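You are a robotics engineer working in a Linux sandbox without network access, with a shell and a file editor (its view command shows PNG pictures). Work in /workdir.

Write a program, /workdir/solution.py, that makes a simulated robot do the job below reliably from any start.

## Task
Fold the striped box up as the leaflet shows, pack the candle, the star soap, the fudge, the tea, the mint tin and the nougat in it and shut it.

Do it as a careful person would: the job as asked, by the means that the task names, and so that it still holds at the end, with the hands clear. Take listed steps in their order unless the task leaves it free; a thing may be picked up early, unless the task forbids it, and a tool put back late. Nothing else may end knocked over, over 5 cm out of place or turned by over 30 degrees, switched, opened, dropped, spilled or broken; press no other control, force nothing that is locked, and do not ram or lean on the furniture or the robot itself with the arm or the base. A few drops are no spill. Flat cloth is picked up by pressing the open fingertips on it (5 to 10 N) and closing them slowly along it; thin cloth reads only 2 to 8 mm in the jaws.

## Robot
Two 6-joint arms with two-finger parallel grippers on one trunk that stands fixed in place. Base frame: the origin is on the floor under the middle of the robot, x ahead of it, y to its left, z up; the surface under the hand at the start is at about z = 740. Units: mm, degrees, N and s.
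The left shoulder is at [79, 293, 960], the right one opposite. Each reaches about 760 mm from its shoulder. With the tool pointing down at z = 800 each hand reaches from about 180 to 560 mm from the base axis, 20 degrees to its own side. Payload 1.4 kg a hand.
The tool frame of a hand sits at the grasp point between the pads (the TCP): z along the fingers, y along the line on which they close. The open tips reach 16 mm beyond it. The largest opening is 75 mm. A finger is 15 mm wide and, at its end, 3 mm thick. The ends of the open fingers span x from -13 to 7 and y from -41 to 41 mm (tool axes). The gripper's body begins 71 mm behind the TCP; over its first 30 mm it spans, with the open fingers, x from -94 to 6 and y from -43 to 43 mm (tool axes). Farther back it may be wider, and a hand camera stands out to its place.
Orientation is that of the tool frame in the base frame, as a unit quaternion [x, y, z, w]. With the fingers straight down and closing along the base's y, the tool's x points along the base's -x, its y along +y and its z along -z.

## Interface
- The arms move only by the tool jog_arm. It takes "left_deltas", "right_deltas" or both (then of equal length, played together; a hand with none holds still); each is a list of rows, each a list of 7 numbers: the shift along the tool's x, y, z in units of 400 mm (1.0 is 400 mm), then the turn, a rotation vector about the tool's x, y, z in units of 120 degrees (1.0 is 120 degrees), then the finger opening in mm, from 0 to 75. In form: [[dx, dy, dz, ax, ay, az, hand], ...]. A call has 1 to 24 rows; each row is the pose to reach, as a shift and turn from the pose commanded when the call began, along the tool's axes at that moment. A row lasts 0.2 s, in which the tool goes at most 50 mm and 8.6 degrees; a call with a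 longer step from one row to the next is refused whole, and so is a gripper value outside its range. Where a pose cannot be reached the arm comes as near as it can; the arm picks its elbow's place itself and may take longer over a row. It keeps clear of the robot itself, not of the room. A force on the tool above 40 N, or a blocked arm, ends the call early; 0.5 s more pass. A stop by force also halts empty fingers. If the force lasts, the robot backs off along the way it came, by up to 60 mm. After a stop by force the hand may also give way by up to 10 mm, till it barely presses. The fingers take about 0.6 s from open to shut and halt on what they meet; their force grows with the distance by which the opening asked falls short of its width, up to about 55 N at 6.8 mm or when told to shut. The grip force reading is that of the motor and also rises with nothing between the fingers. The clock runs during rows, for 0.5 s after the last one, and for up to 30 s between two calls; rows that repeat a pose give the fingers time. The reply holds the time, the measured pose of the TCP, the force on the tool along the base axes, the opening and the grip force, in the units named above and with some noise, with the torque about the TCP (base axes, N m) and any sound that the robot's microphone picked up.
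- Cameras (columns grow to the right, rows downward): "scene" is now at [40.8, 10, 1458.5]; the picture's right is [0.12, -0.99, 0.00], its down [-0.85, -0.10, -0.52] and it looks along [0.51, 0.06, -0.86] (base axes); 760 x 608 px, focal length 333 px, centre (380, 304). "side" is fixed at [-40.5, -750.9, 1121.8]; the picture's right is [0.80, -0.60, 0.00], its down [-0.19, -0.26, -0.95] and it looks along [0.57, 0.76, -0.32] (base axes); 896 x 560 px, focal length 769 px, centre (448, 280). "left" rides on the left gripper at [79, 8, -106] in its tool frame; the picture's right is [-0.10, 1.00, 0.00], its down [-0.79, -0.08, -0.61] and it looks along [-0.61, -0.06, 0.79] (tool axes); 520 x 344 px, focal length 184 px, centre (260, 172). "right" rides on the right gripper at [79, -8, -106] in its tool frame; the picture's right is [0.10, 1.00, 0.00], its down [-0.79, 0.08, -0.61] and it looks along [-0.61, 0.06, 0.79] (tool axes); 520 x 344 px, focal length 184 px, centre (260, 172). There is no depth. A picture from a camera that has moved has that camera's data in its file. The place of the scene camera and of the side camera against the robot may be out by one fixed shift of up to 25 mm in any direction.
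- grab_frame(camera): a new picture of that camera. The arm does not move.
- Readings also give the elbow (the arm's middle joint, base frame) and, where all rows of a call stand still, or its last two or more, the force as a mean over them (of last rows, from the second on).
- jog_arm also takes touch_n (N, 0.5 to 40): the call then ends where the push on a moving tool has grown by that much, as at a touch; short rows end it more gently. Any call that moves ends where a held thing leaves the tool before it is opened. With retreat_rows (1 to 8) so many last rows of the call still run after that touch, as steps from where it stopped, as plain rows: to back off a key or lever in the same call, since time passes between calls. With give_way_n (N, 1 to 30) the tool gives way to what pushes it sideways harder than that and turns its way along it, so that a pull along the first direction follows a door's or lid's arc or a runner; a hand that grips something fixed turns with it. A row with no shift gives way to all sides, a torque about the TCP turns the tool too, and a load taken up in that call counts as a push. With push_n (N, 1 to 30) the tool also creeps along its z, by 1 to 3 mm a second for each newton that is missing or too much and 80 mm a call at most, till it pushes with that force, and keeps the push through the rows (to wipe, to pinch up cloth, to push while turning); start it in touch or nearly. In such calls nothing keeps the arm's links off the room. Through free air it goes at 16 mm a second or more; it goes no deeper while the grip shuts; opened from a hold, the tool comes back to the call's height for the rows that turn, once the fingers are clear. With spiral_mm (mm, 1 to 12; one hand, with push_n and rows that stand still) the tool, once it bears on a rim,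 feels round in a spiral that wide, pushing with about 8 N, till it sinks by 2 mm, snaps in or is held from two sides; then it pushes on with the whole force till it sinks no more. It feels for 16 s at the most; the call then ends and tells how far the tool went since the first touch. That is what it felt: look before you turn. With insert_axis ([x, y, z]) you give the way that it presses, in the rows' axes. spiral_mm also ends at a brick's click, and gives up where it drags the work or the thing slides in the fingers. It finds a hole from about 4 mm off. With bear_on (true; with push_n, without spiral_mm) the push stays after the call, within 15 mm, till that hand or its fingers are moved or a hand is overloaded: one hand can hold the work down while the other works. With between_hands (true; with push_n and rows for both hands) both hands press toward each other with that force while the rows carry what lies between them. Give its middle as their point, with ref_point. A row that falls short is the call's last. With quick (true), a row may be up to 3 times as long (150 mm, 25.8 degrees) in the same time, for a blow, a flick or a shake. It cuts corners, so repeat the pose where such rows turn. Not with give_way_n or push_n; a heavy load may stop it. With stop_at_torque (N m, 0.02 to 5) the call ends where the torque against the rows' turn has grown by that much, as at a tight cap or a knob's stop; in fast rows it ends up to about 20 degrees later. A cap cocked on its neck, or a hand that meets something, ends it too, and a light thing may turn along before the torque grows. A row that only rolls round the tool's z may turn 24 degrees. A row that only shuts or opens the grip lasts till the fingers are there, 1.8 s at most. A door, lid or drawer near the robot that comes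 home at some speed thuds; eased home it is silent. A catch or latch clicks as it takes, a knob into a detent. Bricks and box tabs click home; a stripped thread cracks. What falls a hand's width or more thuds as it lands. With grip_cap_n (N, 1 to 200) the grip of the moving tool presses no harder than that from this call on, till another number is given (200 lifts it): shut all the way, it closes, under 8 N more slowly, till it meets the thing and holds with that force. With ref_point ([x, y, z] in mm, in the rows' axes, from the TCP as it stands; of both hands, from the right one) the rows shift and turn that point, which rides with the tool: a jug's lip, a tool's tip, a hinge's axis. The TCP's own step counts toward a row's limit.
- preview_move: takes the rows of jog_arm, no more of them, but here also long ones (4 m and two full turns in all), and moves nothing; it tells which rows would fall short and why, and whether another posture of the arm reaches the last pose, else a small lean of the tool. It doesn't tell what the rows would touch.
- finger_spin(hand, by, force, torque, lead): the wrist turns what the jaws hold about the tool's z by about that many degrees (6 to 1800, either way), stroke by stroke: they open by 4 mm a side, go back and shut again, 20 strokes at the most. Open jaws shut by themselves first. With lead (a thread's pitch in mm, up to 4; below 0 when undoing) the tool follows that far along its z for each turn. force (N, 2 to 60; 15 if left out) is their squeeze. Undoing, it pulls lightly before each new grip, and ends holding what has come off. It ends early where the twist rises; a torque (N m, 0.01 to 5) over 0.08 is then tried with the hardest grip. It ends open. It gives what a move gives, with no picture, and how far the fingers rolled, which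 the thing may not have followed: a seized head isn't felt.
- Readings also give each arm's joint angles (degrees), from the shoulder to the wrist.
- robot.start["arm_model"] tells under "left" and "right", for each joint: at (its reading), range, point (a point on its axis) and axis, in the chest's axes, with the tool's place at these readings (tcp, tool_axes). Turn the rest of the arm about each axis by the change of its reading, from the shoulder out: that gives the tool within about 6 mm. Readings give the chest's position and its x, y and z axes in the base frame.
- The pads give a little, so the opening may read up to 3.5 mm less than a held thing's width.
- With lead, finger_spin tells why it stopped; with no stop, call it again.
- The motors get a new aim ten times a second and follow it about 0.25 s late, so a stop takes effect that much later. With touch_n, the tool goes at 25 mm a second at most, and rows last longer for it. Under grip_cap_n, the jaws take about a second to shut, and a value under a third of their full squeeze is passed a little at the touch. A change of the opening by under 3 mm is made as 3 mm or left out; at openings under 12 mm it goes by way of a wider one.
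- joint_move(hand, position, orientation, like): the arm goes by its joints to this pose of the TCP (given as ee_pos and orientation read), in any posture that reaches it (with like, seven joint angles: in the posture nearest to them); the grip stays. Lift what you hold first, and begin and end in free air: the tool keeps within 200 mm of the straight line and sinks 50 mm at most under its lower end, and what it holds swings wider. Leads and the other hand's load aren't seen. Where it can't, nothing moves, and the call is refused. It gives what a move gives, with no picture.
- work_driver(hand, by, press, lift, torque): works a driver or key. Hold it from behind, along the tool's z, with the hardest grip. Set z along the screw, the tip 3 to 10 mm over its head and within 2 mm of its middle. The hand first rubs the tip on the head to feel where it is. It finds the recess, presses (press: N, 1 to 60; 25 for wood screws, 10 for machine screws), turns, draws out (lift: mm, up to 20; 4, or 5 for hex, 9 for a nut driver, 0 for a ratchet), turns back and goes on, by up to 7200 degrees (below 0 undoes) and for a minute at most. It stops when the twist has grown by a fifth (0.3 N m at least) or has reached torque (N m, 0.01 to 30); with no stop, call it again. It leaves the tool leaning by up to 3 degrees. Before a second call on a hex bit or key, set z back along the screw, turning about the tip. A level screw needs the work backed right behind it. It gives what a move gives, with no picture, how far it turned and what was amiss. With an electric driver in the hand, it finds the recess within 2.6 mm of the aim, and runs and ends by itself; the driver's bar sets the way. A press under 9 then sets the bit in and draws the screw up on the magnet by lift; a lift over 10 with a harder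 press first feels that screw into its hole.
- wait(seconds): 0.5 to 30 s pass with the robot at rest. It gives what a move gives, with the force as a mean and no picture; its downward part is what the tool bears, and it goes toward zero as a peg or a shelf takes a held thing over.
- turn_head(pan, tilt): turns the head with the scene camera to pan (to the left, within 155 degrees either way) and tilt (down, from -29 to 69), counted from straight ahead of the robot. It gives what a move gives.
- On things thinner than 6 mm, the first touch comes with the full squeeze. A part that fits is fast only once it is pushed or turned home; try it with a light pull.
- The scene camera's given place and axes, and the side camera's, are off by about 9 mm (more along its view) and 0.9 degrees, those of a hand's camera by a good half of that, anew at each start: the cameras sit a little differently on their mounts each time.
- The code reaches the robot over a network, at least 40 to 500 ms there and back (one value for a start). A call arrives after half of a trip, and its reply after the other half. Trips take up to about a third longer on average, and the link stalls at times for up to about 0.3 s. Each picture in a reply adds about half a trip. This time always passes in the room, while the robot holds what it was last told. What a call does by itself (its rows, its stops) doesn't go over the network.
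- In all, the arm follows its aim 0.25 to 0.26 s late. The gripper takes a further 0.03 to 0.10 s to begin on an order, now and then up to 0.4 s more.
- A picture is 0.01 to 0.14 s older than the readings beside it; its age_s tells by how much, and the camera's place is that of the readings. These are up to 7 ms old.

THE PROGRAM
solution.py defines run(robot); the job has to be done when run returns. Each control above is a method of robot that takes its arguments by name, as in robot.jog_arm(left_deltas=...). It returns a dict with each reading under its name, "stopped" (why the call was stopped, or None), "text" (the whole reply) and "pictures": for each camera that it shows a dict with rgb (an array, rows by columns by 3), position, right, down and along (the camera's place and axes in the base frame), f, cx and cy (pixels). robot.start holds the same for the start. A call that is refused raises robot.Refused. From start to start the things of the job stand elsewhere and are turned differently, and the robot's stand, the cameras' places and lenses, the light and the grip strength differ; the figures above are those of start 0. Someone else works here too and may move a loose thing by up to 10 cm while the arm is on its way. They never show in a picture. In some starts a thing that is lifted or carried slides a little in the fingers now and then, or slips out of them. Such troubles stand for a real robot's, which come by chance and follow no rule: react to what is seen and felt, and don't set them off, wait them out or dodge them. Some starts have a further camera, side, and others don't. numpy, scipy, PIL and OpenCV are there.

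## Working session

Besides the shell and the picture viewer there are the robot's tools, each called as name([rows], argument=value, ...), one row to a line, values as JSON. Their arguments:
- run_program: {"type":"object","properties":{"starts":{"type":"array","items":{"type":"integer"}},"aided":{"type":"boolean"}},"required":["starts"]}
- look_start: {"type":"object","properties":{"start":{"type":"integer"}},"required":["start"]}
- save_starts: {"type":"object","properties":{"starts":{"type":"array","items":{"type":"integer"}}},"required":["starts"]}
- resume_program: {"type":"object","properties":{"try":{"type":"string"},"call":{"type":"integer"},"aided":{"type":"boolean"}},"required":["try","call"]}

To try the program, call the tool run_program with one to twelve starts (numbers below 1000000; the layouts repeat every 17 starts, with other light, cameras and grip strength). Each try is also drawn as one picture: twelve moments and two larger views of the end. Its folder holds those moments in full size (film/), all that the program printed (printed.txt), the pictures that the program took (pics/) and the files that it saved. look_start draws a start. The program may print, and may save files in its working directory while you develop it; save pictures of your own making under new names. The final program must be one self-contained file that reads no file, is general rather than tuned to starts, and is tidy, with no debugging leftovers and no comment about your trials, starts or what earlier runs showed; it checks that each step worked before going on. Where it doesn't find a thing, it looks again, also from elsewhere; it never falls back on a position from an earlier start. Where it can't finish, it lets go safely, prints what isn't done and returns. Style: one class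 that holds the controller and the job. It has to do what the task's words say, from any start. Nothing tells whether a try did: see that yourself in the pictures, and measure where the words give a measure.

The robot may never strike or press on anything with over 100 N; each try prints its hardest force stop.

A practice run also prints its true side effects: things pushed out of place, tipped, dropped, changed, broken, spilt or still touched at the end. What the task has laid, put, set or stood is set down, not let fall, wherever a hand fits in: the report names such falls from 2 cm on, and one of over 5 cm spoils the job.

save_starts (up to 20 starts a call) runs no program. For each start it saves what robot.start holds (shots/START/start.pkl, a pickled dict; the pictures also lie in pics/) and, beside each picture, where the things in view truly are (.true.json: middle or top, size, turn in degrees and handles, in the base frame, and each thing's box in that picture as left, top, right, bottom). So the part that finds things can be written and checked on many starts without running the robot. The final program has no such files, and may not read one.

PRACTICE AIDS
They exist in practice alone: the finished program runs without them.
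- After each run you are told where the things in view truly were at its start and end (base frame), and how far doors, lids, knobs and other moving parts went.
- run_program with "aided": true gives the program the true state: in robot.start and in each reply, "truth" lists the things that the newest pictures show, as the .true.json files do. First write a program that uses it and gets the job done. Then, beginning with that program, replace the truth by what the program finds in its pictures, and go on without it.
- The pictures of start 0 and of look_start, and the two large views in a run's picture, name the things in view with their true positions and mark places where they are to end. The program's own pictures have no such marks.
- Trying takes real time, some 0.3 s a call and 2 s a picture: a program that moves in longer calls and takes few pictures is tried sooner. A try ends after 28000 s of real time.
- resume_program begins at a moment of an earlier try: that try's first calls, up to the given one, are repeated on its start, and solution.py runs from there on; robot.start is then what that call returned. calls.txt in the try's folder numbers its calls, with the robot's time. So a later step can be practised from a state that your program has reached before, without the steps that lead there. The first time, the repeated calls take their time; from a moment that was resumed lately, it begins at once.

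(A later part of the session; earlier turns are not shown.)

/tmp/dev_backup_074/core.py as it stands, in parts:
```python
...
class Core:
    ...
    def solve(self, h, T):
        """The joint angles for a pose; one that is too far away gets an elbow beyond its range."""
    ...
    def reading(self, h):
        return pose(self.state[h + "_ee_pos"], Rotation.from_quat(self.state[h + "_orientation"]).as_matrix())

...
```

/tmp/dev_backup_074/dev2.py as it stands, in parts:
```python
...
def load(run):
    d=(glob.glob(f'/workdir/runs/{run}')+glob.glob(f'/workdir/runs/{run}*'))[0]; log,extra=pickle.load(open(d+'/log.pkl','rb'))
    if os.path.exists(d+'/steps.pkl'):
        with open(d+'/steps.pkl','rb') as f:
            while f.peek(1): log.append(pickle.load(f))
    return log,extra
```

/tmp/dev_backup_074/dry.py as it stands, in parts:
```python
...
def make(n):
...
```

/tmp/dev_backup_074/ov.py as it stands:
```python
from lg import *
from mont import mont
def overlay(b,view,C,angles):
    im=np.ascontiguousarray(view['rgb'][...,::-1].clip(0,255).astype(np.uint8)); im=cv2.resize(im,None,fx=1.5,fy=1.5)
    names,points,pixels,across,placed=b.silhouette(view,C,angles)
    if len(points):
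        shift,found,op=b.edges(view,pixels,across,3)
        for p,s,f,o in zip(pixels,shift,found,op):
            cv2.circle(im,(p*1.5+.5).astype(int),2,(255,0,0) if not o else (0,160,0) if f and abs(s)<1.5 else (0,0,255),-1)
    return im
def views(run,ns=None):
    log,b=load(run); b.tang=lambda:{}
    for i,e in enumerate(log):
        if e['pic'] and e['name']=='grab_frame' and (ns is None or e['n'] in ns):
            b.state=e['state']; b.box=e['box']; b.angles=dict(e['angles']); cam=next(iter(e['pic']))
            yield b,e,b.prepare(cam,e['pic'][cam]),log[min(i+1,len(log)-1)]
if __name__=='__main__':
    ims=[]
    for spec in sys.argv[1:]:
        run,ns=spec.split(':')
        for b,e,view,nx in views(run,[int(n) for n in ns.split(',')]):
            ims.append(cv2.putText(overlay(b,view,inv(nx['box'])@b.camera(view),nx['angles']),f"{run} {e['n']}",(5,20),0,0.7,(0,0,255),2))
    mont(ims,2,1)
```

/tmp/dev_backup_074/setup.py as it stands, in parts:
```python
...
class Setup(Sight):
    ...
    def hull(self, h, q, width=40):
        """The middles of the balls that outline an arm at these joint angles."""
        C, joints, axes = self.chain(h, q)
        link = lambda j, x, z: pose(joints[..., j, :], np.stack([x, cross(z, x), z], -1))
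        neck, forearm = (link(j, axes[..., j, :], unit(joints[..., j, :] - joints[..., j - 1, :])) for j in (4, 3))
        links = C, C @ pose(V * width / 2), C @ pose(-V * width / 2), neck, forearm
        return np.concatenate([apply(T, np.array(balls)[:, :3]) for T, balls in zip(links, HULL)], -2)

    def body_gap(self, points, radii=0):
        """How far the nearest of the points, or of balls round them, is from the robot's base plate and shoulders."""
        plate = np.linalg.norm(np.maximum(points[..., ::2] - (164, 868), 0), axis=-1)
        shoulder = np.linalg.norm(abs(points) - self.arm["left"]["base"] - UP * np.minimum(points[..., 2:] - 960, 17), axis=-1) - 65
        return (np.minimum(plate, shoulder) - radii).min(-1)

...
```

View /workdir/v/a.png

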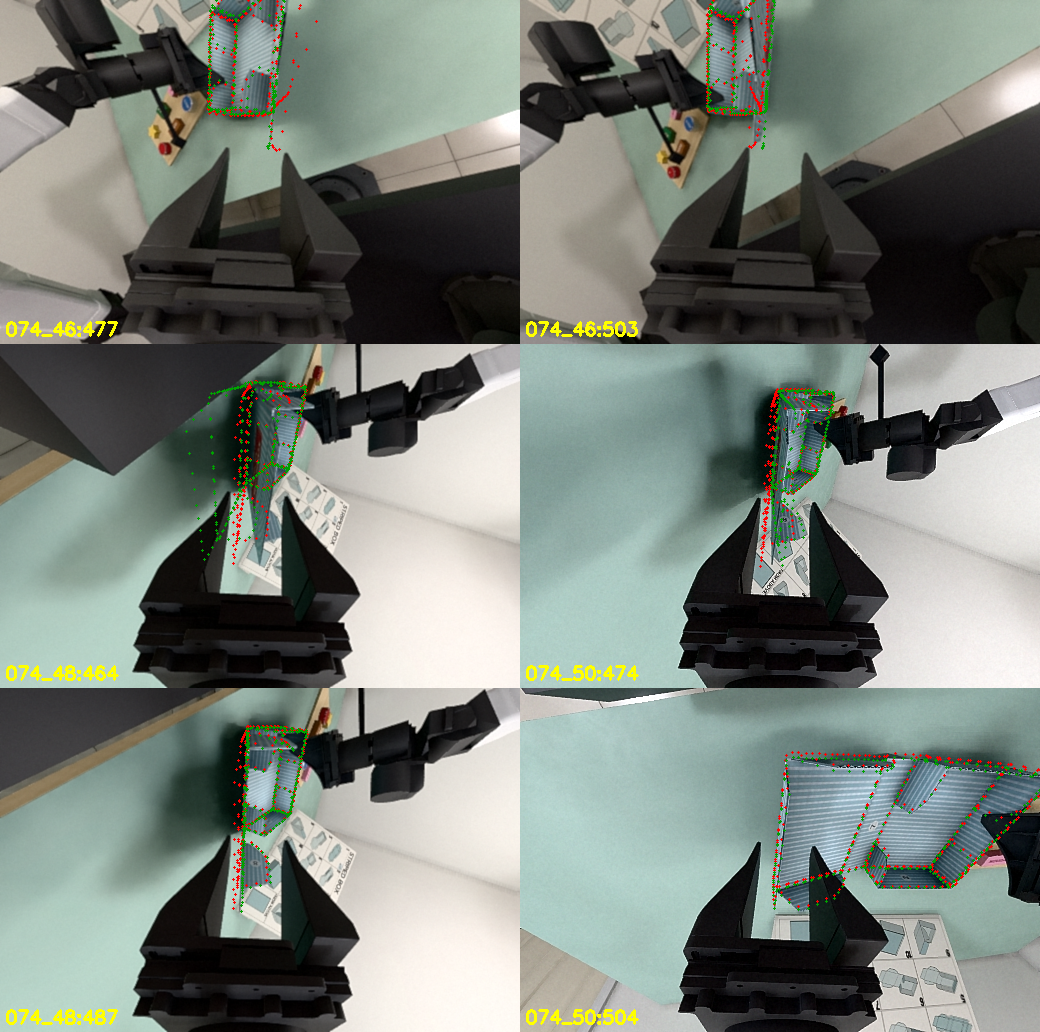

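```bash
cd /workdir; cat > /tmp/t3.py <<'EOF_PY'
import sys; sys.path.insert(0,'/workdir/dev')
from dry import *
from dev2 import load
log,extra=load('074_start50'); b=make(0); b.__dict__.update(extra)
for e in log:
    if 476<=e['n']<=487:
        b.state=s=e['state']; Q={h:b.solve(h,b.reading(h)) for h in HANDS}
        A,B=(b.hull(h,Q[h],s[h+'_width']) for h in HANDS)
        D=np.linalg.norm(A[:,None]-B,axis=2)-HULL_RADII[:,None]-HULL_RADII; i,j=np.unravel_index(D.argmin(),D.shape)
        print(e['n'],e['name'],D.min().round(),i,j,A[i],B[j],'body',b.body_gap(B,HULL_RADII).round(),Q['right'],s['right_elbow'],s['left_elbow'],np.round(s['right_wrist_force']))
print([len(x) for x in HULL])
EOF_PY
python /tmp/t3.py; python dev/ov.py 074_35:664 074_43:694 074_35:696 074_43:692; sed -n '/lid over/,$p' runs/074_start43/log.txt | sed -E 's/ +/ /g; s/\[ /[/g; s/(front|top|inner|[nf]fe|[nf]s|[nf]be|[nf]w)=[0-9]+ //g' | cut -c1-150
```

```text
476 jog_arm 233.0 24 13 [367.8 -56.  965.1] [ 280.6 -298.   893.3] body 71.0 [-35.4  25.2 118.   67.7  42.6 -32.4] [168.1, -376.0, 1199.1] [174.8, 167.1, 1173.1] [ 3. -4. -1.]
477 jog_arm 248.0 24 13 [367.9 -56.1 964.9] [ 277.6 -308.6  877.4] body 71.0 [-35.2  25.1 117.9  67.4  42.6 -31.5] [168.1, -376.0, 1199.1] [174.8, 167.1, 1173.1] [ 1. -2.  0.]
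478 jog_arm 10.0 24 27 [367.8 -55.9 964.9] [ 421.3 -120.2  935.2] body 50.0 [ 26.5  52.6  97.2  84.4 134.   64.2] [265.2, -197.9, 1120.9] [174.8, 167.1, 1173.1] [-0. -0.  1.]
479 jog_arm 10.0 24 27 [367.8 -55.9 964.9] [ 421.2 -120.3  935.2] body 50.0 [ 26.5  52.6  97.2  84.4 134.   64.2] [265.2, -197.9, 1120.9] [174.8, 167.1, 1173.1] [-0.  0.  1.]
480 jog_arm 7.0 24 27 [367.7 -56.6 965.3] [ 417.2 -124.8  947.1] body 49.0 [ 26.1  49.9  99.3  82.3 133.2  62. ] [258.7, -202.0, 1130.1] [174.8, 167.1, 1173.1] [-3. -1.  1.]
481 joint_move 8.0 24 27 [368.9 -55.4 965.1] [ 417.3 -124.8  947.1] body 50.0 [ 26.1  49.9  99.3  82.3 133.2  62. ] [258.7, -202.0, 1130.1] [176.1, 167.1, 1173.1] [-2. -2.  1.]
482 joint_move 7.0 24 27 [369.1 -55.5 965.3] [ 417.  -124.6  947.1] body 49.0 [ 26.2  49.9  99.3  82.3 133.2  62.1] [258.7, -202.0, 1130.1] [176.1, 167.1, 1173.1] [3. 1. 0.]
483 jog_arm 7.0 24 27 [369.2 -55.4 965.3] [ 416.9 -124.5  947.1] body 49.0 [ 26.2  49.9  99.3  82.3 133.2  61.9] [258.7, -202.0, 1130.1] [176.1, 167.1, 1173.1] [ 0. -1.  1.]
484 jog_arm 4.0 24 27 [370.8 -53.5 966.1] [ 421.2 -117.4  950.6] body 54.0 [ 26.8  50.4  97.   84.5 132.5  63. ] [259.0, -198.9, 1128.0] [176.0, 167.9, 1173.1] [ 0. -7. -1.]
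485 joint_move 4.0 24 27 [370.7 -53.4 966.1] [ 421.2 -117.3  950.6] body 54.0 [ 26.8  50.4  97.   84.5 132.5  63. ] [259.0, -198.9, 1128.0] [176.0, 167.9, 1173.1] [-1. -7. -2.]
486 joint_move 5.0 24 27 [370.6 -53.7 965.9] [ 422.  -118.7  950.3] body 55.0 [ 26.6  50.5  97.   84.5 132.5  62.8] [260.0, -199.9, 1127.9] [176.0, 167.9, 1173.1] [ 1. -2. -0.]
487 jog_arm 44.0 24 27 [369.7 -54.4 965.4] [ 446.2 -149.8  977.6] body 86.0 [ 21.3  48.1  93.6  86.7 136.6  58.2] [262.0, -221.8, 1136.9] [176.0, 166.8, 1172.9] [-0.  1. -1.]
[13, 5, 5, 5, 7]
681 1554s lid over tip [4.5 43.5 62.8] e [1. 0.2 3.5] F [-0. 3. 4.] w 75.0 0.0 back=90 flap=77 lid=63 [410 -46 0 y174 t0]
683 1559s guiding tip [4.4 -48.5 86.2] e [0.9 -1.4 0.3] F [3. -3. 1.] w 0.0 43.0 back=90 flap=105 lid=64 [410 -46 0 y174 t0]
684 1561s entered tip [4.3 -52.5 67.3] e [0.8 -1.3 -0.5] F [-1. -1. 0.] w 0.0 43.0 back=90 flap=110 lid=76 [410 -46 0 y174 t0]
686 1566s down tip [4. 42. 43.4] e [0.5 3.2 -1.5] F [3. 2. 3.] w 75.0 0.1 back=90 flap=88 lid=92 [410 -46 0 y174 t0]
692 1576s see scene 0.97 235 [-0.2 1. -0.1] 0.0 back 90>82~1(88) lid 90>97~2(90) flap 88>88~15(89)
694 1585s see right 1.00 141 [-2.5 -1.1 0.2] -0.5 back 82>79~2(88) lid 97>99~2(90) flap 88>88~24(89)
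694 1585s shut tip [94.3 62. 190.5] e [1.8 0.9 0.5] F [1. 3. -1.] w 75.0 0.1 back=88 flap=89 lid=90 [410 -46 0 y174 t0]
694 1585s TROUBLE the lid isn't shut back=88 flap=89 lid=90 [410 -46 0 y174 t0]
702 1602s see scene 0.97 241 [2.8 0.3 -0.1] 0.5 back 79>82~1(88) lid 99>97~2(90) flap 88>88~15(89)
704 1612s see right 1.00 142 [-2.4 -1.7 0.2] -0.5 back 82>79~2(88) lid 97>99~2(90) flap 88>88~24(89)
706 1617s see scene 0.97 240 [2.2 0.6 -0.2] 0.6
712 1640s lid over tip [3.3 29.2 74.2] e [-0.2 -14.1 14.9] F [1. -3. 5.] w 74.5 0.0 back=88 flap=85 lid=95 [399 -142 0 y174 t0]
714 1645s guiding tip [4.4 -47.2 86.7] e [0.9 -0.1 0.8] F [5. -1. 1.] w 0.0 43.2 back=88 flap=85 lid=95 [399 -143 0 y174 t0]
715 1647s entered tip [3.2 -50.5 69.4] e [-0.3 0.6 1.5] F [-0. 0. 1.] w 0.0 43.5 back=88 flap=85 lid=95 [399 -144 0 y174 t0]
717 1651s down tip [4.8 24.2 58.7] e [1.3 -14.6 13.7] F [-1. -1. 23.] w 74.3 0.1 back=88 flap=85 lid=95 [399 -144 0 y174 t0]
723 1662s see scene 0.93 173 [4.4 105.7 0.1] 0.7 back 90>90~1(88) lid 90>91~2(95) flap 88>88~15(85)
725 1678s see right 0.92 190 [-2.1 0.8 0.2] -0.8 back 90>90~1(88) lid 91>92~2(95) flap 88>88~24(85)
725 1678s shut tip [-26.1 60.6 191. ] e [1.8 1.4 1. ] F [3. 0. -0.] w 75.0 0.0 back=88 flap=85 lid=95 [399 -144 0 y174 t0]
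725 1678s DONE shut the lid back=88 flap=85 lid=95 [399 -144 0 y174 t0]
726 1684s DONE take the hands away back=88 flap=85 lid=95 [399 -144 0 y174 t0]
```

View /workdir/v/a.png

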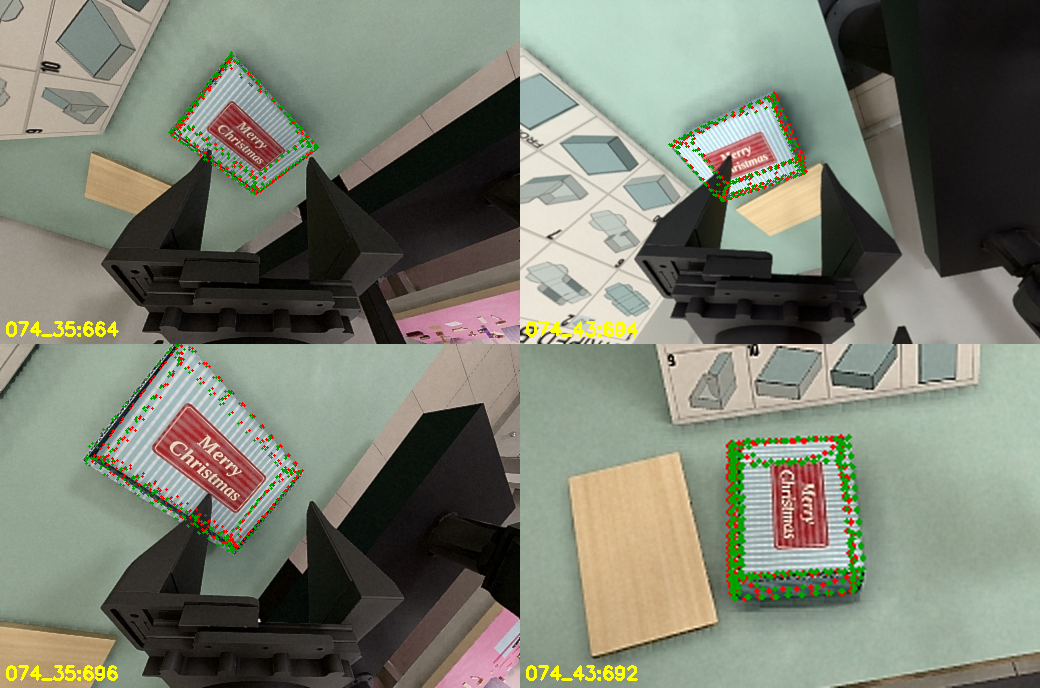

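```bash
cd /workdir; wc -l dev/*.py | tail -40; cat dev/core.py
```

```text
    26 dev/cal0.py
    27 dev/cal1.py
    31 dev/cal2.py
    57 dev/cal3.py
    61 dev/cal4.py
   280 dev/core.py
    65 dev/dev2.py
    56 dev/dry.py
    46 dev/dv.py
     8 dev/ed.py
    16 dev/ev.py
    24 dev/evfit.py
    26 dev/evs.py
   283 dev/fold.py
    16 dev/lg.py
   110 dev/lib.py
   158 dev/lid.py
    24 dev/lint.py
    84 dev/model.py
    18 dev/mont.py
    23 dev/off.py
    20 dev/ov.py
   187 dev/pack.py
   511 dev/setup.py
   312 dev/sight.py
    28 dev/st.py
    11 dev/tr.py
    20 dev/treats.py
  2528 total
import re
from contextlib import suppress

import cv2
import numpy as np
from scipy.spatial.transform import Rotation

HANDS = ("left", "right")
U, V, UP = np.eye(3)
TIP = np.array([0.0, 0.0, 16.0])
DOWN = np.diag([-1.0, 1.0, -1.0])
JOINTS = [0, 1, 3, 4, 5, 6]
STIFFNESS = np.array([220.0, 350.0, 190.0, 22.0, 14.0, 11.0])
SAG = np.array([0.0, 0.08, 0.03, 0.55, 0.9, 0.0])
# Balls that outline an arm where it has to keep clear of the robot: in the frames of the hand, of each finger, of the wrist and of the forearm.
FINGER = [(4, 3, 15, 3), (0, 13, -11, 5), (2, 25, -55, 5), (-46, 24, -33, 4), (-91, 21, -55, 7)]
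HULL = [[(x, side * y, z, r) for x, y, z, r in ((-11, 37, -79, 8), (-48, 39, -85, 4), (-87, 41, -75, 6), (89, 17, -127, 3)) for side in (1, -1)]
        + [(-101, 0, -85, 6), (98, 0, -120, 7), (70, 0, -125, 6), (29, 0, -122, 6), (-46, 0, -147, 28)],
        FINGER, [(x, -y, z, r) for x, y, z, r in FINGER],
        [(4, 0, -3, 29), (-73, 0, 7, 31), (-30, 0, -9, 30), (-73, 0, -22, 29), (-2, 0, -71, 48)],
        [(21, 5, 17, 27), (-13, -8, 19, 32), (0, 5, -33, 40), (0, 13, -79, 31), (0, 18, -143, 34), (0, 6, -200, 35), (0, 0, -252, 50)]]
HULL_RADII = np.concatenate(HULL)[:, 3]


def pose(p=(0, 0, 0), R=np.eye(3)):
    T = np.zeros(np.broadcast_shapes(np.shape(p)[:-1], R.shape[:-2]) + (4, 4))
    T[..., :3, :3], T[..., :3, 3], T[..., 3, 3] = R, p, 1
    return T


def dot(a, b):
    return (a * b).sum(-1, keepdims=True)


def cross(a, b):
    return a[..., [1, 2, 0]] * b[..., [2, 0, 1]] - a[..., [2, 0, 1]] * b[..., [1, 2, 0]]


def unit(v):
    v = np.asarray(v, float)
    return v / np.linalg.norm(v, axis=-1, keepdims=True)


def rot(axis, degrees):
    axis = np.eye(3)["xyz".index(axis)] if isinstance(axis, str) else unit(axis)
    return cv2.Rodrigues(axis * np.radians(degrees))[0]


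def rotvec(R):
    return np.degrees(Rotation.from_matrix(R).as_rotvec())


def inv(T):
    return pose(-T[:3, :3].T @ T[:3, 3], T[:3, :3].T)


def apply(T, points):
    return np.asarray(points, float) @ np.swapaxes(T[..., :3, :3], -1, -2) + (T[..., None, :3, 3] if np.ndim(points) > 1 else T[..., :3, 3])


def about(point, axis, degrees):
    R = rot(axis, degrees)
    return pose(np.asarray(point, float) - R @ point, R)


def twist(x):
    return pose(x[:3], cv2.Rodrigues(np.radians(np.asarray(x[3:6], float)))[0])


def blend(A, B, share):
    turn = Rotation.from_matrix(A[:3, :3].T @ B[:3, :3]).as_rotvec() * share
    return pose(A[:3, 3] + share * (B[:3, 3] - A[:3, 3]), A[:3, :3] @ cv2.Rodrigues(turn)[0])


def steps(A, B, shift, turn):
    D = inv(A) @ B
    return int(np.ceil(max(np.linalg.norm(D[:3, 3]) / shift, np.linalg.norm(rotvec(D[:3, :3])) / turn, 0.01)))


def aim(fingers, camera):
    z = unit(fingers)
    x = unit(np.asarray(camera, float) - z * (z @ camera))
    return np.c_[x, np.cross(z, x), z]


def place(point, R, tip=TIP):
    return pose(np.asarray(point, float) - R @ np.asarray(tip, float), R)


def sin(degrees):
    return np.sin(np.radians(degrees))


def cos(degrees):
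    return np.cos(np.radians(degrees))


def atan(y, x):
    return np.degrees(np.arctan2(y, x))


def acos(x):
    return np.degrees(np.arccos(np.clip(x, -1, 1)))


class Trouble(Exception):
    """A step didn't work."""


class Cramped(Trouble):
    """There is no place on the table for a step."""


class Core:
    def __init__(self, robot, model=None):
        self.robot = robot
        self.state = robot.start
        self.clicks = 0
        self.carrying = False
        self.caution = {"body": 0, "other arm": 0}
        model = model or robot.start["arm_model"]
        self.arm = {h: self.read_arm(model[h], robot.start["chest position"]) for h in HANDS}
        self.offset = {h: np.zeros(6) for h in HANDS}
        self.sent = {h: self.reading(h) for h in HANDS}
        self.grip = {h: 75.0 for h in HANDS}
        self.load = {h: np.zeros(3) for h in HANDS}
        self.goal = {h: self.hand(h) for h in HANDS}

    @staticmethod
    def read_arm(model, chest):
        at = np.array(model["at"])[JOINTS]
        p = np.array(model["point"])[JOINTS] + [0, 0, round(chest[2], -1)]
        axes = unit(np.array(model["axis"])[JOINTS])
        wrist = p[5] + axes[5] * ((p[4] - p[5]) @ axes[5])
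        out = unit(np.r_[p[3, :2] - p[0, :2], 0])
        fore = p[3] - p[2]
        tcp = np.array(model["tcp"]) + [0, 0, round(chest[2], -1)]
        return dict(base=np.r_[p[0, :2], p[1, 2]], shoulder=(p[1] - p[0]) @ out,
                    upper=np.linalg.norm(p[2] - p[1]), fore=np.linalg.norm(fore),
                    kink=atan(fore @ out, fore[2]) - at[1] - at[2],
                    neck=np.linalg.norm(wrist - p[3]), wrist=np.array(model["tool_axes"]) @ (wrist - tcp),
                    range=np.array(model["range"])[JOINTS])

    def chain(self, h, q):
        """The hand's pose, and a point and an axis for each joint, at these joint angles."""
        a, (turn, lift, bend, bow, swing, roll) = self.arm[h], np.moveaxis(q, -1, 0)[..., None]
        out, left = cos(turn) * U + sin(turn) * V, cos(turn) * V - sin(turn) * U
        lean = lambda angle: sin(angle) * out + cos(angle) * UP
        pitch = lift + bend + bow
        shoulder = a["base"] + a["shoulder"] * out
        elbow = shoulder + a["upper"] * lean(lift)
        knuckle = elbow + a["fore"] * lean(lift + bend + a["kink"])
        wrist = knuckle + a["neck"] * lean(pitch)
        z, pivot = lean(pitch) * sin(swing) + left * cos(swing), lean(pitch + 90)
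        x = pivot * cos(roll) + cross(z, pivot) * sin(roll)
        R = np.stack([x, cross(z, x), z], -1)
        return (pose(wrist - R @ a["wrist"], R), np.stack([a["base"] + 0 * z, shoulder, elbow, knuckle, wrist, wrist], -2),
                np.stack([UP + 0 * z, left, left, left, pivot, z], -2))

    def solve(self, h, T):
        """The joint angles for a pose; one that is too far away gets an elbow beyond its range."""
        a, x, z = self.arm[h], T[..., :3, 0], T[..., :3, 2]
        w = apply(T, a["wrist"]) - a["base"]
        turn = atan(dot(w, V), dot(w, U))
        out, left = cos(turn) * U + sin(turn) * V, cos(turn) * V - sin(turn) * U
        pitch = atan(dot(z, out), dot(z, UP)) % 360
        r, s = dot(w, out) - a["shoulder"] - a["neck"] * sin(pitch), dot(w, UP) - a["neck"] * cos(pitch)
        c = (r * r + s * s - a["upper"] ** 2 - a["fore"] ** 2) / (2 * a["upper"] * a["fore"])
        bend = acos(c) - 1000 * np.maximum(c - 0.94, 0)
        lift = atan(r, s) - atan(a["fore"] * sin(bend), a["upper"] + a["fore"] * cos(bend))
        pivot = cos(pitch) * out - sin(pitch) * UP
        roll = atan(dot(x, cross(z, pivot)), dot(x, pivot))
        return np.concatenate([turn, lift, bend - a["kink"], pitch - lift - bend + a["kink"], acos(dot(z, left)), roll], -1)

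    def margin(self, h, q):
        low, high = self.arm[h]["range"].T
        return np.minimum(np.minimum(q - low, high - q).min(-1), q[..., 2] + self.arm[h]["kink"] - 20)

    def torques(self, h, q, force):
        """What the arm's weight, and a force at the fingertips, put on each joint (N m)."""
        T, points, axes = self.chain(h, q)
        torque = lambda point, push: dot(cross(point[..., None, :] - points, push[..., None, :]), axes)[..., 0] / 1000
        masses = [(1, points[..., 1:3, :].mean(-2), 1.3), (2, points[..., 2:4, :].mean(-2), 1.0),
                  (4, points[..., 4, :], 0.85), (5, apply(T, [-40, 0, -90]), 0.65)]
        return sum((np.arange(6) <= j) * torque(middle, -9.8 * mass * UP) for j, middle, mass in masses), torque(apply(T, TIP), force)

    def true_pose(self, h, read):
        q = self.solve(h, read)
        return self.chain(h, q + self.offset[h] + SAG * self.torques(h, q, 0 * UP)[0])[0]

    def command(self, h, T, force=0 * UP):
        q = self.solve(h, T)
        weight, push = self.torques(h, q, force)
        q = q - self.offset[h] - SAG * weight + np.degrees(push / STIFFNESS)
        return self.chain(h, q)[0], q

    def within_reach(self, h, T, force, width):
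        """The command for a true pose; at the edge of its reach, or close to the robot, the hand turns about its fingertips as little as need be."""
        for turns, room in ([0], 3), (range(2, 13, 2), 3), (range(0, 31, 2), -np.inf):
            C, q = self.command(h, np.array([about(apply(T, TIP), axis, turn) @ T for turn in turns for axis in (U, V, UP, -U, -V, -UP)]), force)
            good = (self.margin(h, q) > 0.5) & (self.body_gap(self.hull(h, q, width), HULL_RADII) > room + self.caution["body"])
            if good.any():
                return C[good.argmax()]
        raise Trouble(f"the {h} hand can't reach {T[:3, 3].round()}")

    def reading(self, h):
        return pose(self.state[h + "_ee_pos"], Rotation.from_quat(self.state[h + "_orientation"]).as_matrix())

    def hand(self, h):
        return self.true_pose(h, self.reading(h))

    def force(self, h):
        return np.array(self.state.get(h + "_mean force", self.state[h + "_wrist_force"]))

    def call(self, name, **args):
        reply = getattr(self.robot, name)(**args)
        if "t" in reply:
            self.state = reply
            self.clicks += sum(line.count("click") for line in reply["text"].splitlines() if line.startswith("heard"))
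        return reply

    def play(self, rows, grips=None, **options):
        """Runs lists of commanded poses, one list a hand. Raises Trouble where they are cut short."""
        count = max(map(len, rows.values()))
        fill = lambda items: list(items) + list(items[-1:]) * (count - len(items))
        todo = {h: list(zip(fill(poses), fill((grips or {}).get(h) or [self.grip[h]]))) for h, poses in rows.items()}
        while any(todo.values()):
            gap, args = max(steps(self.sent[h], todo[h][0][0], 49, 8.5) for h in rows), {}
            for h in rows:
                T, width = todo[h][0]
                todo[h] = [(blend(self.sent[h], T, k / gap), width) for k in range(1, gap)] + todo[h]
                deltas = [(inv(self.sent[h]) @ T, width) for T, width in todo[h][:24]]
                args[h + "_deltas"] = [[*map(float, D[:3, 3] / 400), *map(float, rotvec(D[:3, :3]) / 120), float(np.clip(w, 0, 75))] for D, w in deltas]
            reply = self.call("jog_arm", **args, **options)
            why = reply["stopped"] or next((line for line in reply["text"].splitlines() if "out of reach" in line or "blocked" in line), None)
            for h in rows:
                T, self.grip[h] = todo[h][:24][-1]
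                self.sent[h] = self.reading(h) if why else T
            for h in HANDS if why else ():
                self.sync(h)
            done = 24
            if why and "held thing left" in why and not self.carrying:
                done = min(int(re.search(r"row (\d+)", reply["text"]).group(1)), *map(len, todo.values())) - 1
            elif why:
                self.caution = {part: extra + 3 * (part in why) for part, extra in self.caution.items()}
                for h in rows:
                    self.goal[h], self.load[h], self.grip[h] = self.true_pose(h, self.sent[h]), np.zeros(3), self.state[h + "_width"]
                raise Trouble(why)
            todo = {h: left[done:] for h, left in todo.items()}
        return reply

    def plan(self, h, path, grip=None, force=None, step=40, turn=7.5):
        """Rows through true poses in straight lines; grip and force (the push, base axes) hold for the end or for each pose."""
        path = [path] if isinstance(path, np.ndarray) and path.ndim == 2 else list(path)
        force = np.zeros(3) if force is None else np.asarray(force, float)
        forces = force if force.ndim == 2 else np.linspace(self.load[h], force, len(path) + 1)[1:]
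        gradual = np.ndim(grip) > 0
        grips = grip if gradual else [self.grip[h] if grip is None else grip] * len(path)
        rows, widths = [self.sent[h]], []
        last, push, width = self.goal[h], self.load[h], self.grip[h]
        for T, next_push, next_width in zip(path, forces, grips):
            count = steps(last, T, step, turn)
            for share in np.arange(1, count + 1) / count:
                C = self.within_reach(h, blend(last, T, share), push + share * (next_push - push), max(width, next_width))
                parts = steps(rows[-1], C, 48, 8.4)
                rows += [blend(rows[-1], C, k / parts) for k in range(1, parts + 1)]
                widths += [width + share * (next_width - width) if gradual else next_width] * parts
            last, push, width = T, next_push, next_width
        self.goal[h], self.load[h] = last, push
        return rows[1:], widths

    def move(self, h, path, grip=None, force=None, step=40, turn=7.5, rest=0, **options):
        rows, widths = self.plan(h, path, grip, force, step, turn)
        return self.play({h: rows + rows[-1:] * rest}, {h: widths}, **options)

    def sync(self, h):
        """Makes the robot's commanded pose the one that the program keeps."""
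        T = self.sent[h]
        with suppress(self.robot.Refused):
            self.call("joint_move", hand=h, position=T[:3, 3].tolist(), orientation=Rotation.from_matrix(T[:3, :3]).as_quat().tolist())
```

```bash
cd /workdir; cat dev/sight.py
```

```text
from core import *
from scipy.optimize import least_squares

TABLE = 740.0
CARD = 1.5


def mirrored(points):
    return [(-u, v) for u, v in points[::-1]]


def symmetric(points):
    return points + mirrored(points)


def cut_blank():
    """The panels of the blank as name: (parent, point on the crease, fold axis, outline); v runs from front to lid."""
    panels = {"base": (None, (0, 0), (1, 0), symmetric([(91, -69.5), (91, 69.5)])),
              "front": ("base", (0, -69.5), (-1, 0), symmetric([(91, -121.5), (91, -69.5)])),
              "top": ("front", (0, -121.5), (-1, 0), symmetric([(88.5, -126.4), (88.5, -121.5)])),
              "inner": ("top", (0, -126.4), (-1, 0), symmetric([(85.3, -176.8), (88.5, -126.4)])),
              "back": ("base", (0, 69.5), (1, 0), symmetric([(91, 69.5), (91, 122.5)])),
              "lid": ("back", (0, 122.5), (1, 0), symmetric([(87.7, 122.5), (87.7, 254)])),
              "flap": ("lid", (0, 254), (1, 0), symmetric([(82, 254), (72, 299.3)]))}
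    for s, end, way in ((1, "near", list), (-1, "far", mirrored)):
        side = end + " side"
        panels[side] = ("base", (91 * s, 0), (0, -s), way([(91, -67.2), (143, -67.2), (143, 67.2), (91, 67.2)]))
        panels[end + " front ear"] = (side, (0, -67.2), (-1, 0), way([(92.3, -127.3), (130.5, -127.3), (141.2, -108), (141.2, -67.2), (92.3, -67.2)]))
        panels[end + " back ear"] = (side, (0, 67.2), (1, 0), way([(92.3, 67.2), (141.2, 67.2), (141.2, 103), (130.5, 124), (92.3, 124)]))
        panels[end + " wing"] = ("lid", (87.7 * s, 0), (0, -s), way([(87.7, 124.5), (103.9, 130.5), (118.4, 146), (132.5, 174.5), (132.5, 232.4), (87.7, 250)]))
    return panels


PANELS = cut_blank()


def frames(angles):
    """Where each panel lies in the frame of the box."""
    found = {"base": pose(UP * CARD / 2)}
    for name, (parent, point, axis, _) in list(PANELS.items())[1:]:
        found[name] = found[parent] @ about([*point, 0], [*axis, 0], angles.get(name, 0))
    return found


def carried(name, by):
    return name is not None and (name == by or carried(PANELS[name][0], by))


def rim(step):
    """Points along all panel edges: panel, place and outward normal, in the flat blank."""
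    names, points, normals = [], [], []
    for name, (_, _, _, outline) in PANELS.items():
        for a, b in zip(np.array(outline, float), np.roll(outline, -1, 0)):
            count = int(np.linalg.norm(b - a) / step)
            for i in range(count):
                names.append(name)
                points.append([*(a + (b - a) * (i + 0.5) / count), 0])
                normals.append(unit([b[1] - a[1], a[0] - b[0], 0]))
    return np.array(names), np.array(points), np.array(normals)


RIM = rim(5)


def covered(eye, points, placed):
    """Which lines of sight, from the eye through the points, meet a panel."""
    met = np.zeros(len(points), bool)
    for name, T in placed.items():
        start, way = apply(inv(T), eye), (points - eye) @ T[:3, :3]
        far = -start[2] / np.where(abs(way[:, 2]) < 1e-9, 1e-9, way[:, 2])
        spot = start[:2] + far[:, None] * way[:, :2]
        outline = np.array(PANELS[name][3], float)
        edge, reach = np.roll(outline, -1, 0) - outline, spot[:, None] - outline
        met |= (far > 0) & (edge[:, 0] * reach[..., 1] - edge[:, 1] * reach[..., 0] > -0.5 * np.linalg.norm(edge, axis=1)).all(1)
    return met


def project(view, C, points):
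    local = (np.asarray(points, float) - C[:3, 3]) @ C[:3, :3]
    return local[..., :2] / np.maximum(local[..., 2:], 1) * view["f"] + view["centre"]


def rays(view, C, pixels):
    flat = (np.asarray(pixels, float) - view["centre"]) / view["f"]
    return np.concatenate([flat, np.ones_like(flat[..., :1])], -1) @ C[:3, :3].T


def sample(image, pixels):
    return cv2.remap(image, np.clip(pixels, -9, 9999).astype(np.float32), None, cv2.INTER_LINEAR)


def blur(image, sigma):
    return cv2.GaussianBlur(image, (0, 0), sigma)


def level(T):
    return pose([*T[:2, 3], TABLE], rot("z", heading(T[:3, 0])))


def heading(v):
    return atan(v[1], v[0])


def nudge(x, pivot):
    return pose(pivot) @ twist(x) @ pose(-np.asarray(pivot, float))


def nominal_mount(h):
    s = 1 if h == "left" else -1
    u, _, v = np.linalg.svd([[-0.097 * s, -0.787, -0.609], [0.995, -0.077 * s, -0.06 * s], [0, -0.612, 0.791]])
    return pose([79.5, 7.77 * s, -106.3], u @ v)


class Sight(Core):
    def __init__(self, robot, model=None):
        super().__init__(robot, model)
        self.mount = {h: nominal_mount(h) for h in HANDS}
        self.head = np.eye(4)
        self.tint, self.optics = {}, {}
        self.box = None
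        self.angles = dict.fromkeys(list(PANELS)[1:], 0.0)
        self.sightings, self.tips, self.stands = [], [], []
        self.errors = np.zeros(30)

    # Pictures

    def look(self, camera):
        return self.prepare(camera, self.call("grab_frame", camera=camera)["pictures"][camera])

    def prepare(self, camera, picture):
        """Adds to a picture its colours relative to the table's, which the camera's cast doesn't change."""
        rgb = np.asarray(picture["rgb"], np.float32) + 1
        chroma = lambda image: np.log(image[..., ::2] / image[..., 1:2])
        soft, fine = chroma(blur(rgb, 2.0)), chroma(blur(rgb, 0.8))
        light = blur(rgb.mean(2), 1.5)
        if camera not in self.tint:
            green = -soft.sum(2)
            pale = (light > 80) & (soft[..., 0] < -0.02) & (soft[..., 1] < -0.01) & (green < 0.4)
            top = pale & (green > np.percentile(green[pale], 50))
            self.tint[camera] = np.median(soft[top], 0), np.median(light[top])
        tint, bright = self.tint[camera]
        soft, fine = soft - tint, fine - tint
        lit = cv2.erode((light > 0.35 * bright).astype(np.float32), np.ones((3, 3)))
        card = np.clip((soft[..., 1] - 0.45 * abs(soft[..., 0] - 0.02) - 0.035) / 0.02, -1, 1) * lit
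        given = pose(picture["position"], np.c_[picture["right"], picture["down"], picture["along"]])
        self.optics[camera] = dict(camera=camera, f=picture["f"], centre=np.array([picture["cx"], picture["cy"]]) - 0.5)
        return dict(self.optics[camera], given=given, joints={h: self.solve(h, self.reading(h)) for h in HANDS},
                    rgb=rgb, chroma=soft, lit=lit, card=card, paler=np.clip(fine[..., 1] + 0.5 * fine[..., 0], -0.05, 0.18))

    def camera(self, view):
        h = view["camera"]
        if h not in HANDS:
            return view["given"] @ self.head
        return self.true_pose(h, view["given"] @ inv(nominal_mount(h))) @ self.mount[h]

    def silhouette(self, view, C, angles):
        """The rim points that a camera sees against the background, with their pixels and outward directions.

        Walls that are seen at a glance are left out: they take on the table's colour."""
        placed = frames(angles)
        names, flat, normals = RIM
        T = np.array([placed[name] for name in names])
        points = np.einsum("nij,nj->ni", T[:, :3, :3], flat) + T[:, :3, 3]
        out, face = np.einsum("nij,nj->ni", T[:, :3, :3], normals), T[:, :3, 2]
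        pixels = project(view, C, points)
        along = project(view, C, points + np.cross(face, out)) - pixels
        across = unit(np.c_[along[:, 1], -along[:, 0]] + 1e-9)
        across *= np.sign(((project(view, C, points + out) - pixels) * across).sum(1))[:, None]
        points = points + face * CARD / 2 * np.sign(((project(view, C, points + face) - pixels) * across).sum(1))[:, None]
        keep = ((points - C[:3, 3]) @ C[:3, 2] > 30) & (abs(pixels - view["centre"]) < view["centre"] + 40).all(1)
        for gap in (2, 6):
            keep &= ~covered(C[:3, 3], C[:3, 3] + rays(view, C, pixels + gap * across), placed)
        inside = C[:3, 3] + rays(view, C, pixels - 2 * across)
        facing = lambda name, T: T[:3, 2] @ unit(C[:3, 3] - apply(T, [*np.mean(PANELS[name][3], 0), 0]))
        low, high = (-0.35, 0.15) if view["camera"] in HANDS else (-0.6, 0)
        dim = {name: T for name, T in placed.items() if abs(T[2, 2]) < 0.5 and low < facing(name, T) < high}
        keep &= covered(C[:3, 3], inside, placed) & ~covered(C[:3, 3], inside, dim) & ~np.isin(names, list(dim))
        return names[keep], points[keep], project(view, C, points[keep]), across[keep], placed

    @staticmethod
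    def edges(view, pixels, across, reach):
        """How far from each pixel, along its direction, the card ends; and where that could be seen at all."""
        spots = pixels[:, None] + across[:, None] * np.arange(-reach - 3, reach + 4)[:, None]
        step = cv2.filter2D(sample(view["paler"], spots), -1, np.array([[1, 1, 1, 0, -1, -1, -1]]) / 3)[:, 3:-3]
        clear = cv2.erode(sample(view["lit"], spots), np.ones((1, 7)))[:, 3:-3] > 0.99
        step = step * clear
        rows, best = np.arange(len(step)), np.clip((step * np.hanning(6 * reach + 1)[2 * reach:4 * reach + 1]).argmax(1), 1, 2 * reach - 1)
        before, peak, after = step[rows, best - 1], step[rows, best], step[rows, best + 1]
        shift = best - reach + np.clip(0.5 * (before - after) / np.minimum(before - 2 * peak + after, -1e-6), -1, 1)
        green = np.linalg.norm(sample(view["chroma"], spots[:, -2:-1])[:, 0], axis=1) < 0.07
        on_card = sample(view["card"], spots[:, -2:-1])[:, 0] > 0.5
        return shift, peak > 0.045, clear[:, reach] & (green | on_card)

    def fit(self, view, C, angles, spread, free=None, pivot=(0, 0, 0), reaches=(14, 9, 6, 4, 3, 3)):
        """Fits the camera's pose in the box's frame, and the free angles, to the outline of the card."""
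        free = free or {}
        x, weight = np.zeros(6 + len(free)), np.diag(1 / np.square([*spread, *free.values()]))
        result = dict(C=C, angles=angles, guess=angles, share=0, count=0, sigma=dict(free), information=np.zeros((6, 6)))
        for reach in reaches:
            seen, now = nudge(x, pivot) @ C, {**angles, **{name: angles[name] + x[6 + i] for i, name in enumerate(free)}}
            names, points, pixels, across, placed = self.silhouette(view, seen, now)
            if len(points) < 10:
                return result
            shift, found, open_to_view = self.edges(view, pixels, across, reach)
            local = (points - seen[:3, 3]) @ seen[:3, :3]
            slope = np.c_[across, -(across * local[:, :2]).sum(1) / local[:, 2]] * view["f"] / local[:, 2:] @ seen[:3, :3].T
            J = [-slope, -np.radians(np.cross(points - pivot - x[:3], slope))]
            for name in free:
                _, point, axis, _ = PANELS[name]
                sweep = np.cross(placed[name][:3, :3] @ [*axis, 0], points - apply(placed[name], [*point, 0]))
                J.append((np.radians((sweep * slope).sum(1)) * [carried(other, name) for other in names])[:, None])
            J, scale, change = np.hstack(J), max(reach / 4, 0.7), np.zeros_like(x)
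            for _ in range(6):
                miss = shift - J @ change
                trust = found / (scale ** 2 + miss ** 2) / 4
                information = J.T @ (J * trust[:, None])
                change = np.linalg.solve(information + weight, J.T @ (trust * shift) - weight @ x)
            x = x + change
        good = found & (abs(miss) < 1.5)
        sigma = np.sqrt(np.diag(np.linalg.inv(information + weight)))
        return dict(C=nudge(x, pivot) @ C, angles={**angles, **{name: angles[name] + x[6 + i] for i, name in enumerate(free)}}, guess=angles,
                    share=(good & open_to_view).sum() / max(open_to_view.sum(), 1), count=good.sum(),
                    sigma=dict(zip(free, sigma[6:])), information=information[:6, :6], doubt=sigma[:6])

    def search(self, view, C, angles, radius, turn, step=8):
        """Slides and turns the box over the table to where the picture shows card inside its outline and none outside."""
        _, points, pixels, across, _ = self.silhouette(view, C, angles)
        if len(points) < 10:
            return C
        depth = ((points - C[:3, 3]) @ C[:3, 2])[:, None]
        pick = slice(None, None, len(points) // 120 + 1)
        inside, outside = ((C[:3, 3] + rays(view, C, pixels + gap * across * view["f"] / depth) * depth)[pick] for gap in (-step, step))
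        line = np.arange(-(radius // step), radius // step + 1) * step
        shifts = np.stack([*np.meshgrid(line, line), np.zeros((len(line),) * 2)], -1).reshape(-1, 1, 3)
        best = -np.inf, C
        for angle in np.arange(-(turn // 3), turn // 3 + 1) * 3:
            R = rot("z", angle)
            score = sum(sign * sample(view["card"], project(view, C, ring @ R.T + shifts)).sum(1) for sign, ring in ((1, inside), (-1, outside)))
            score = score - 0.02 * (np.linalg.norm(shifts[:, 0], axis=1) + abs(angle))
            if score.max() > best[0]:
                best = score.max(), inv(pose(shifts[score.argmax(), 0], R)) @ C
        return best[1]

    def from_above(self, view, image, corner, size, z=TABLE, scale=2):
        """A map of a level plane: rows along x and columns along y from the corner, so many mm a cell."""
        x, y = np.meshgrid(*(c + scale * np.arange(s // scale) for c, s in zip(corner, size)), indexing="ij")
        return sample(image, project(view, self.camera(view), np.dstack([x, y, np.full(x.shape, z)])))

    def find_blank(self, view):
        """The flat blank anywhere on the table, or None."""
        corner = np.array([80, -700])
        card = cv2.morphologyEx((self.from_above(view, view["card"], corner, (800, 1100)) > 0).astype(np.uint8), cv2.MORPH_OPEN, np.ones((7, 7)))
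        count, _, stats, middles = cv2.connectedComponentsWithStats(card)
        if count < 2:
            return None
        middle, fits = corner + 2 * middles[1 + stats[1:, 4].argmax()][::-1], []
        for yaw in range(0, 360, 45):
            guess = pose([*middle, TABLE], rot("z", yaw)) @ pose([0, -60, 0])
            C = self.search(view, inv(guess) @ self.camera(view), {}, 64, 24)
            fits.append(self.fit(view, C, {}, (15, 15, 8, 1, 1, 4), reaches=(8, 5, 3, 3)))
        best = max(fits, key=lambda fit: fit["count"])
        return best if best["share"] > 0.7 and best["count"] > 90 else None

    # Calibration

    def note_fingertips(self, view):
        h = view["camera"]
        for side in (-1, 1):
            tip = np.array([5.8, side * (self.state[h + "_width"] / 2 + 1.4), 16])
            left, top = (project(view, self.mount[h], tip) - 16).astype(int)
            patch = cv2.resize(view["rgb"][top:top + 46, left:left + 32].mean(2), None, fx=4, fy=4, interpolation=cv2.INTER_CUBIC)
            dark, bright = np.percentile(patch[-24:], 5), np.median(patch[:40])
            labels = cv2.connectedComponents((patch < (dark + bright) / 2).astype(np.uint8))[1]
            if bright - dark > 50 and labels[-1].any():
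                rows, columns = np.nonzero(labels == np.bincount(labels[-1])[1:].argmax() + 1)
                if rows.min() > 0:
                    apex = np.array([left, top]) + np.array([columns[rows < rows.min() + 4].mean() + 0.5, rows.min()]) / 4 - 0.5
                    self.tips.append((h, tip, (apex - view["centre"]) / view["f"]))

    def note_sighting(self, view, fit):
        loose = np.diag(np.square([0.7, 0.7, 0.5, 0.12, 0.12, 0.15]))
        root = np.linalg.cholesky(np.linalg.inv(np.linalg.inv(fit["information"] + 1e-4 * np.eye(6)) + loose)).T
        self.sightings.append((dict(camera=view["camera"], given=view["given"]), len(self.stands) - 1, fit["C"], root))

    def adopt(self, errors):
        self.errors = errors
        for h, part in zip(HANDS, errors[:24].reshape(2, 12)):
            self.offset[h], self.mount[h] = part[:6], nominal_mount(h) @ twist(part[6:])
        self.head = twist(errors[24:])

    def adjust(self):
        """Finds the joint offsets, the cameras' seats and the blank's stands that agree best with all sightings."""
        usual = np.array([3, 3, 3, 3, 3, 3, 5, 5, 5, 0.6, 0.6, 0.6] * 2 + [12, 12, 12, 0.9, 0.9, 0.9])
        stand = lambda x, i: self.stands[i] @ twist([*x[30 + 3 * i:32 + 3 * i], 0, 0, 0, x[32 + 3 * i]])

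        def misses(x):
            self.adopt(x[:30])
            rows = [x[:30] / usual, x[30:] / 200]
            for view, i, C, root in self.sightings:
                D = inv(stand(x, i)) @ self.camera(view) @ inv(C)
                rows.append(root @ np.r_[D[:3, 3], np.degrees(cv2.Rodrigues(D[:3, :3])[0].ravel())])
            for h, tip, seen in self.tips:
                local = apply(inv(self.mount[h]), tip)
                rows.append((local[:2] / local[2] - seen) * 250)
            return np.concatenate(rows)

        before = {h: self.command(h, self.goal[h])[0] for h in HANDS}
        x = least_squares(misses, np.r_[self.errors, np.zeros(3 * len(self.stands))], loss="soft_l1", f_scale=2, max_nfev=12).x
        self.adopt(x[:30])
        self.stands = [stand(x, i) for i in range(len(self.stands))]
        self.box = self.stands[-1]
        self.goal = {h: self.true_pose(h, before[h]) for h in HANDS}
```

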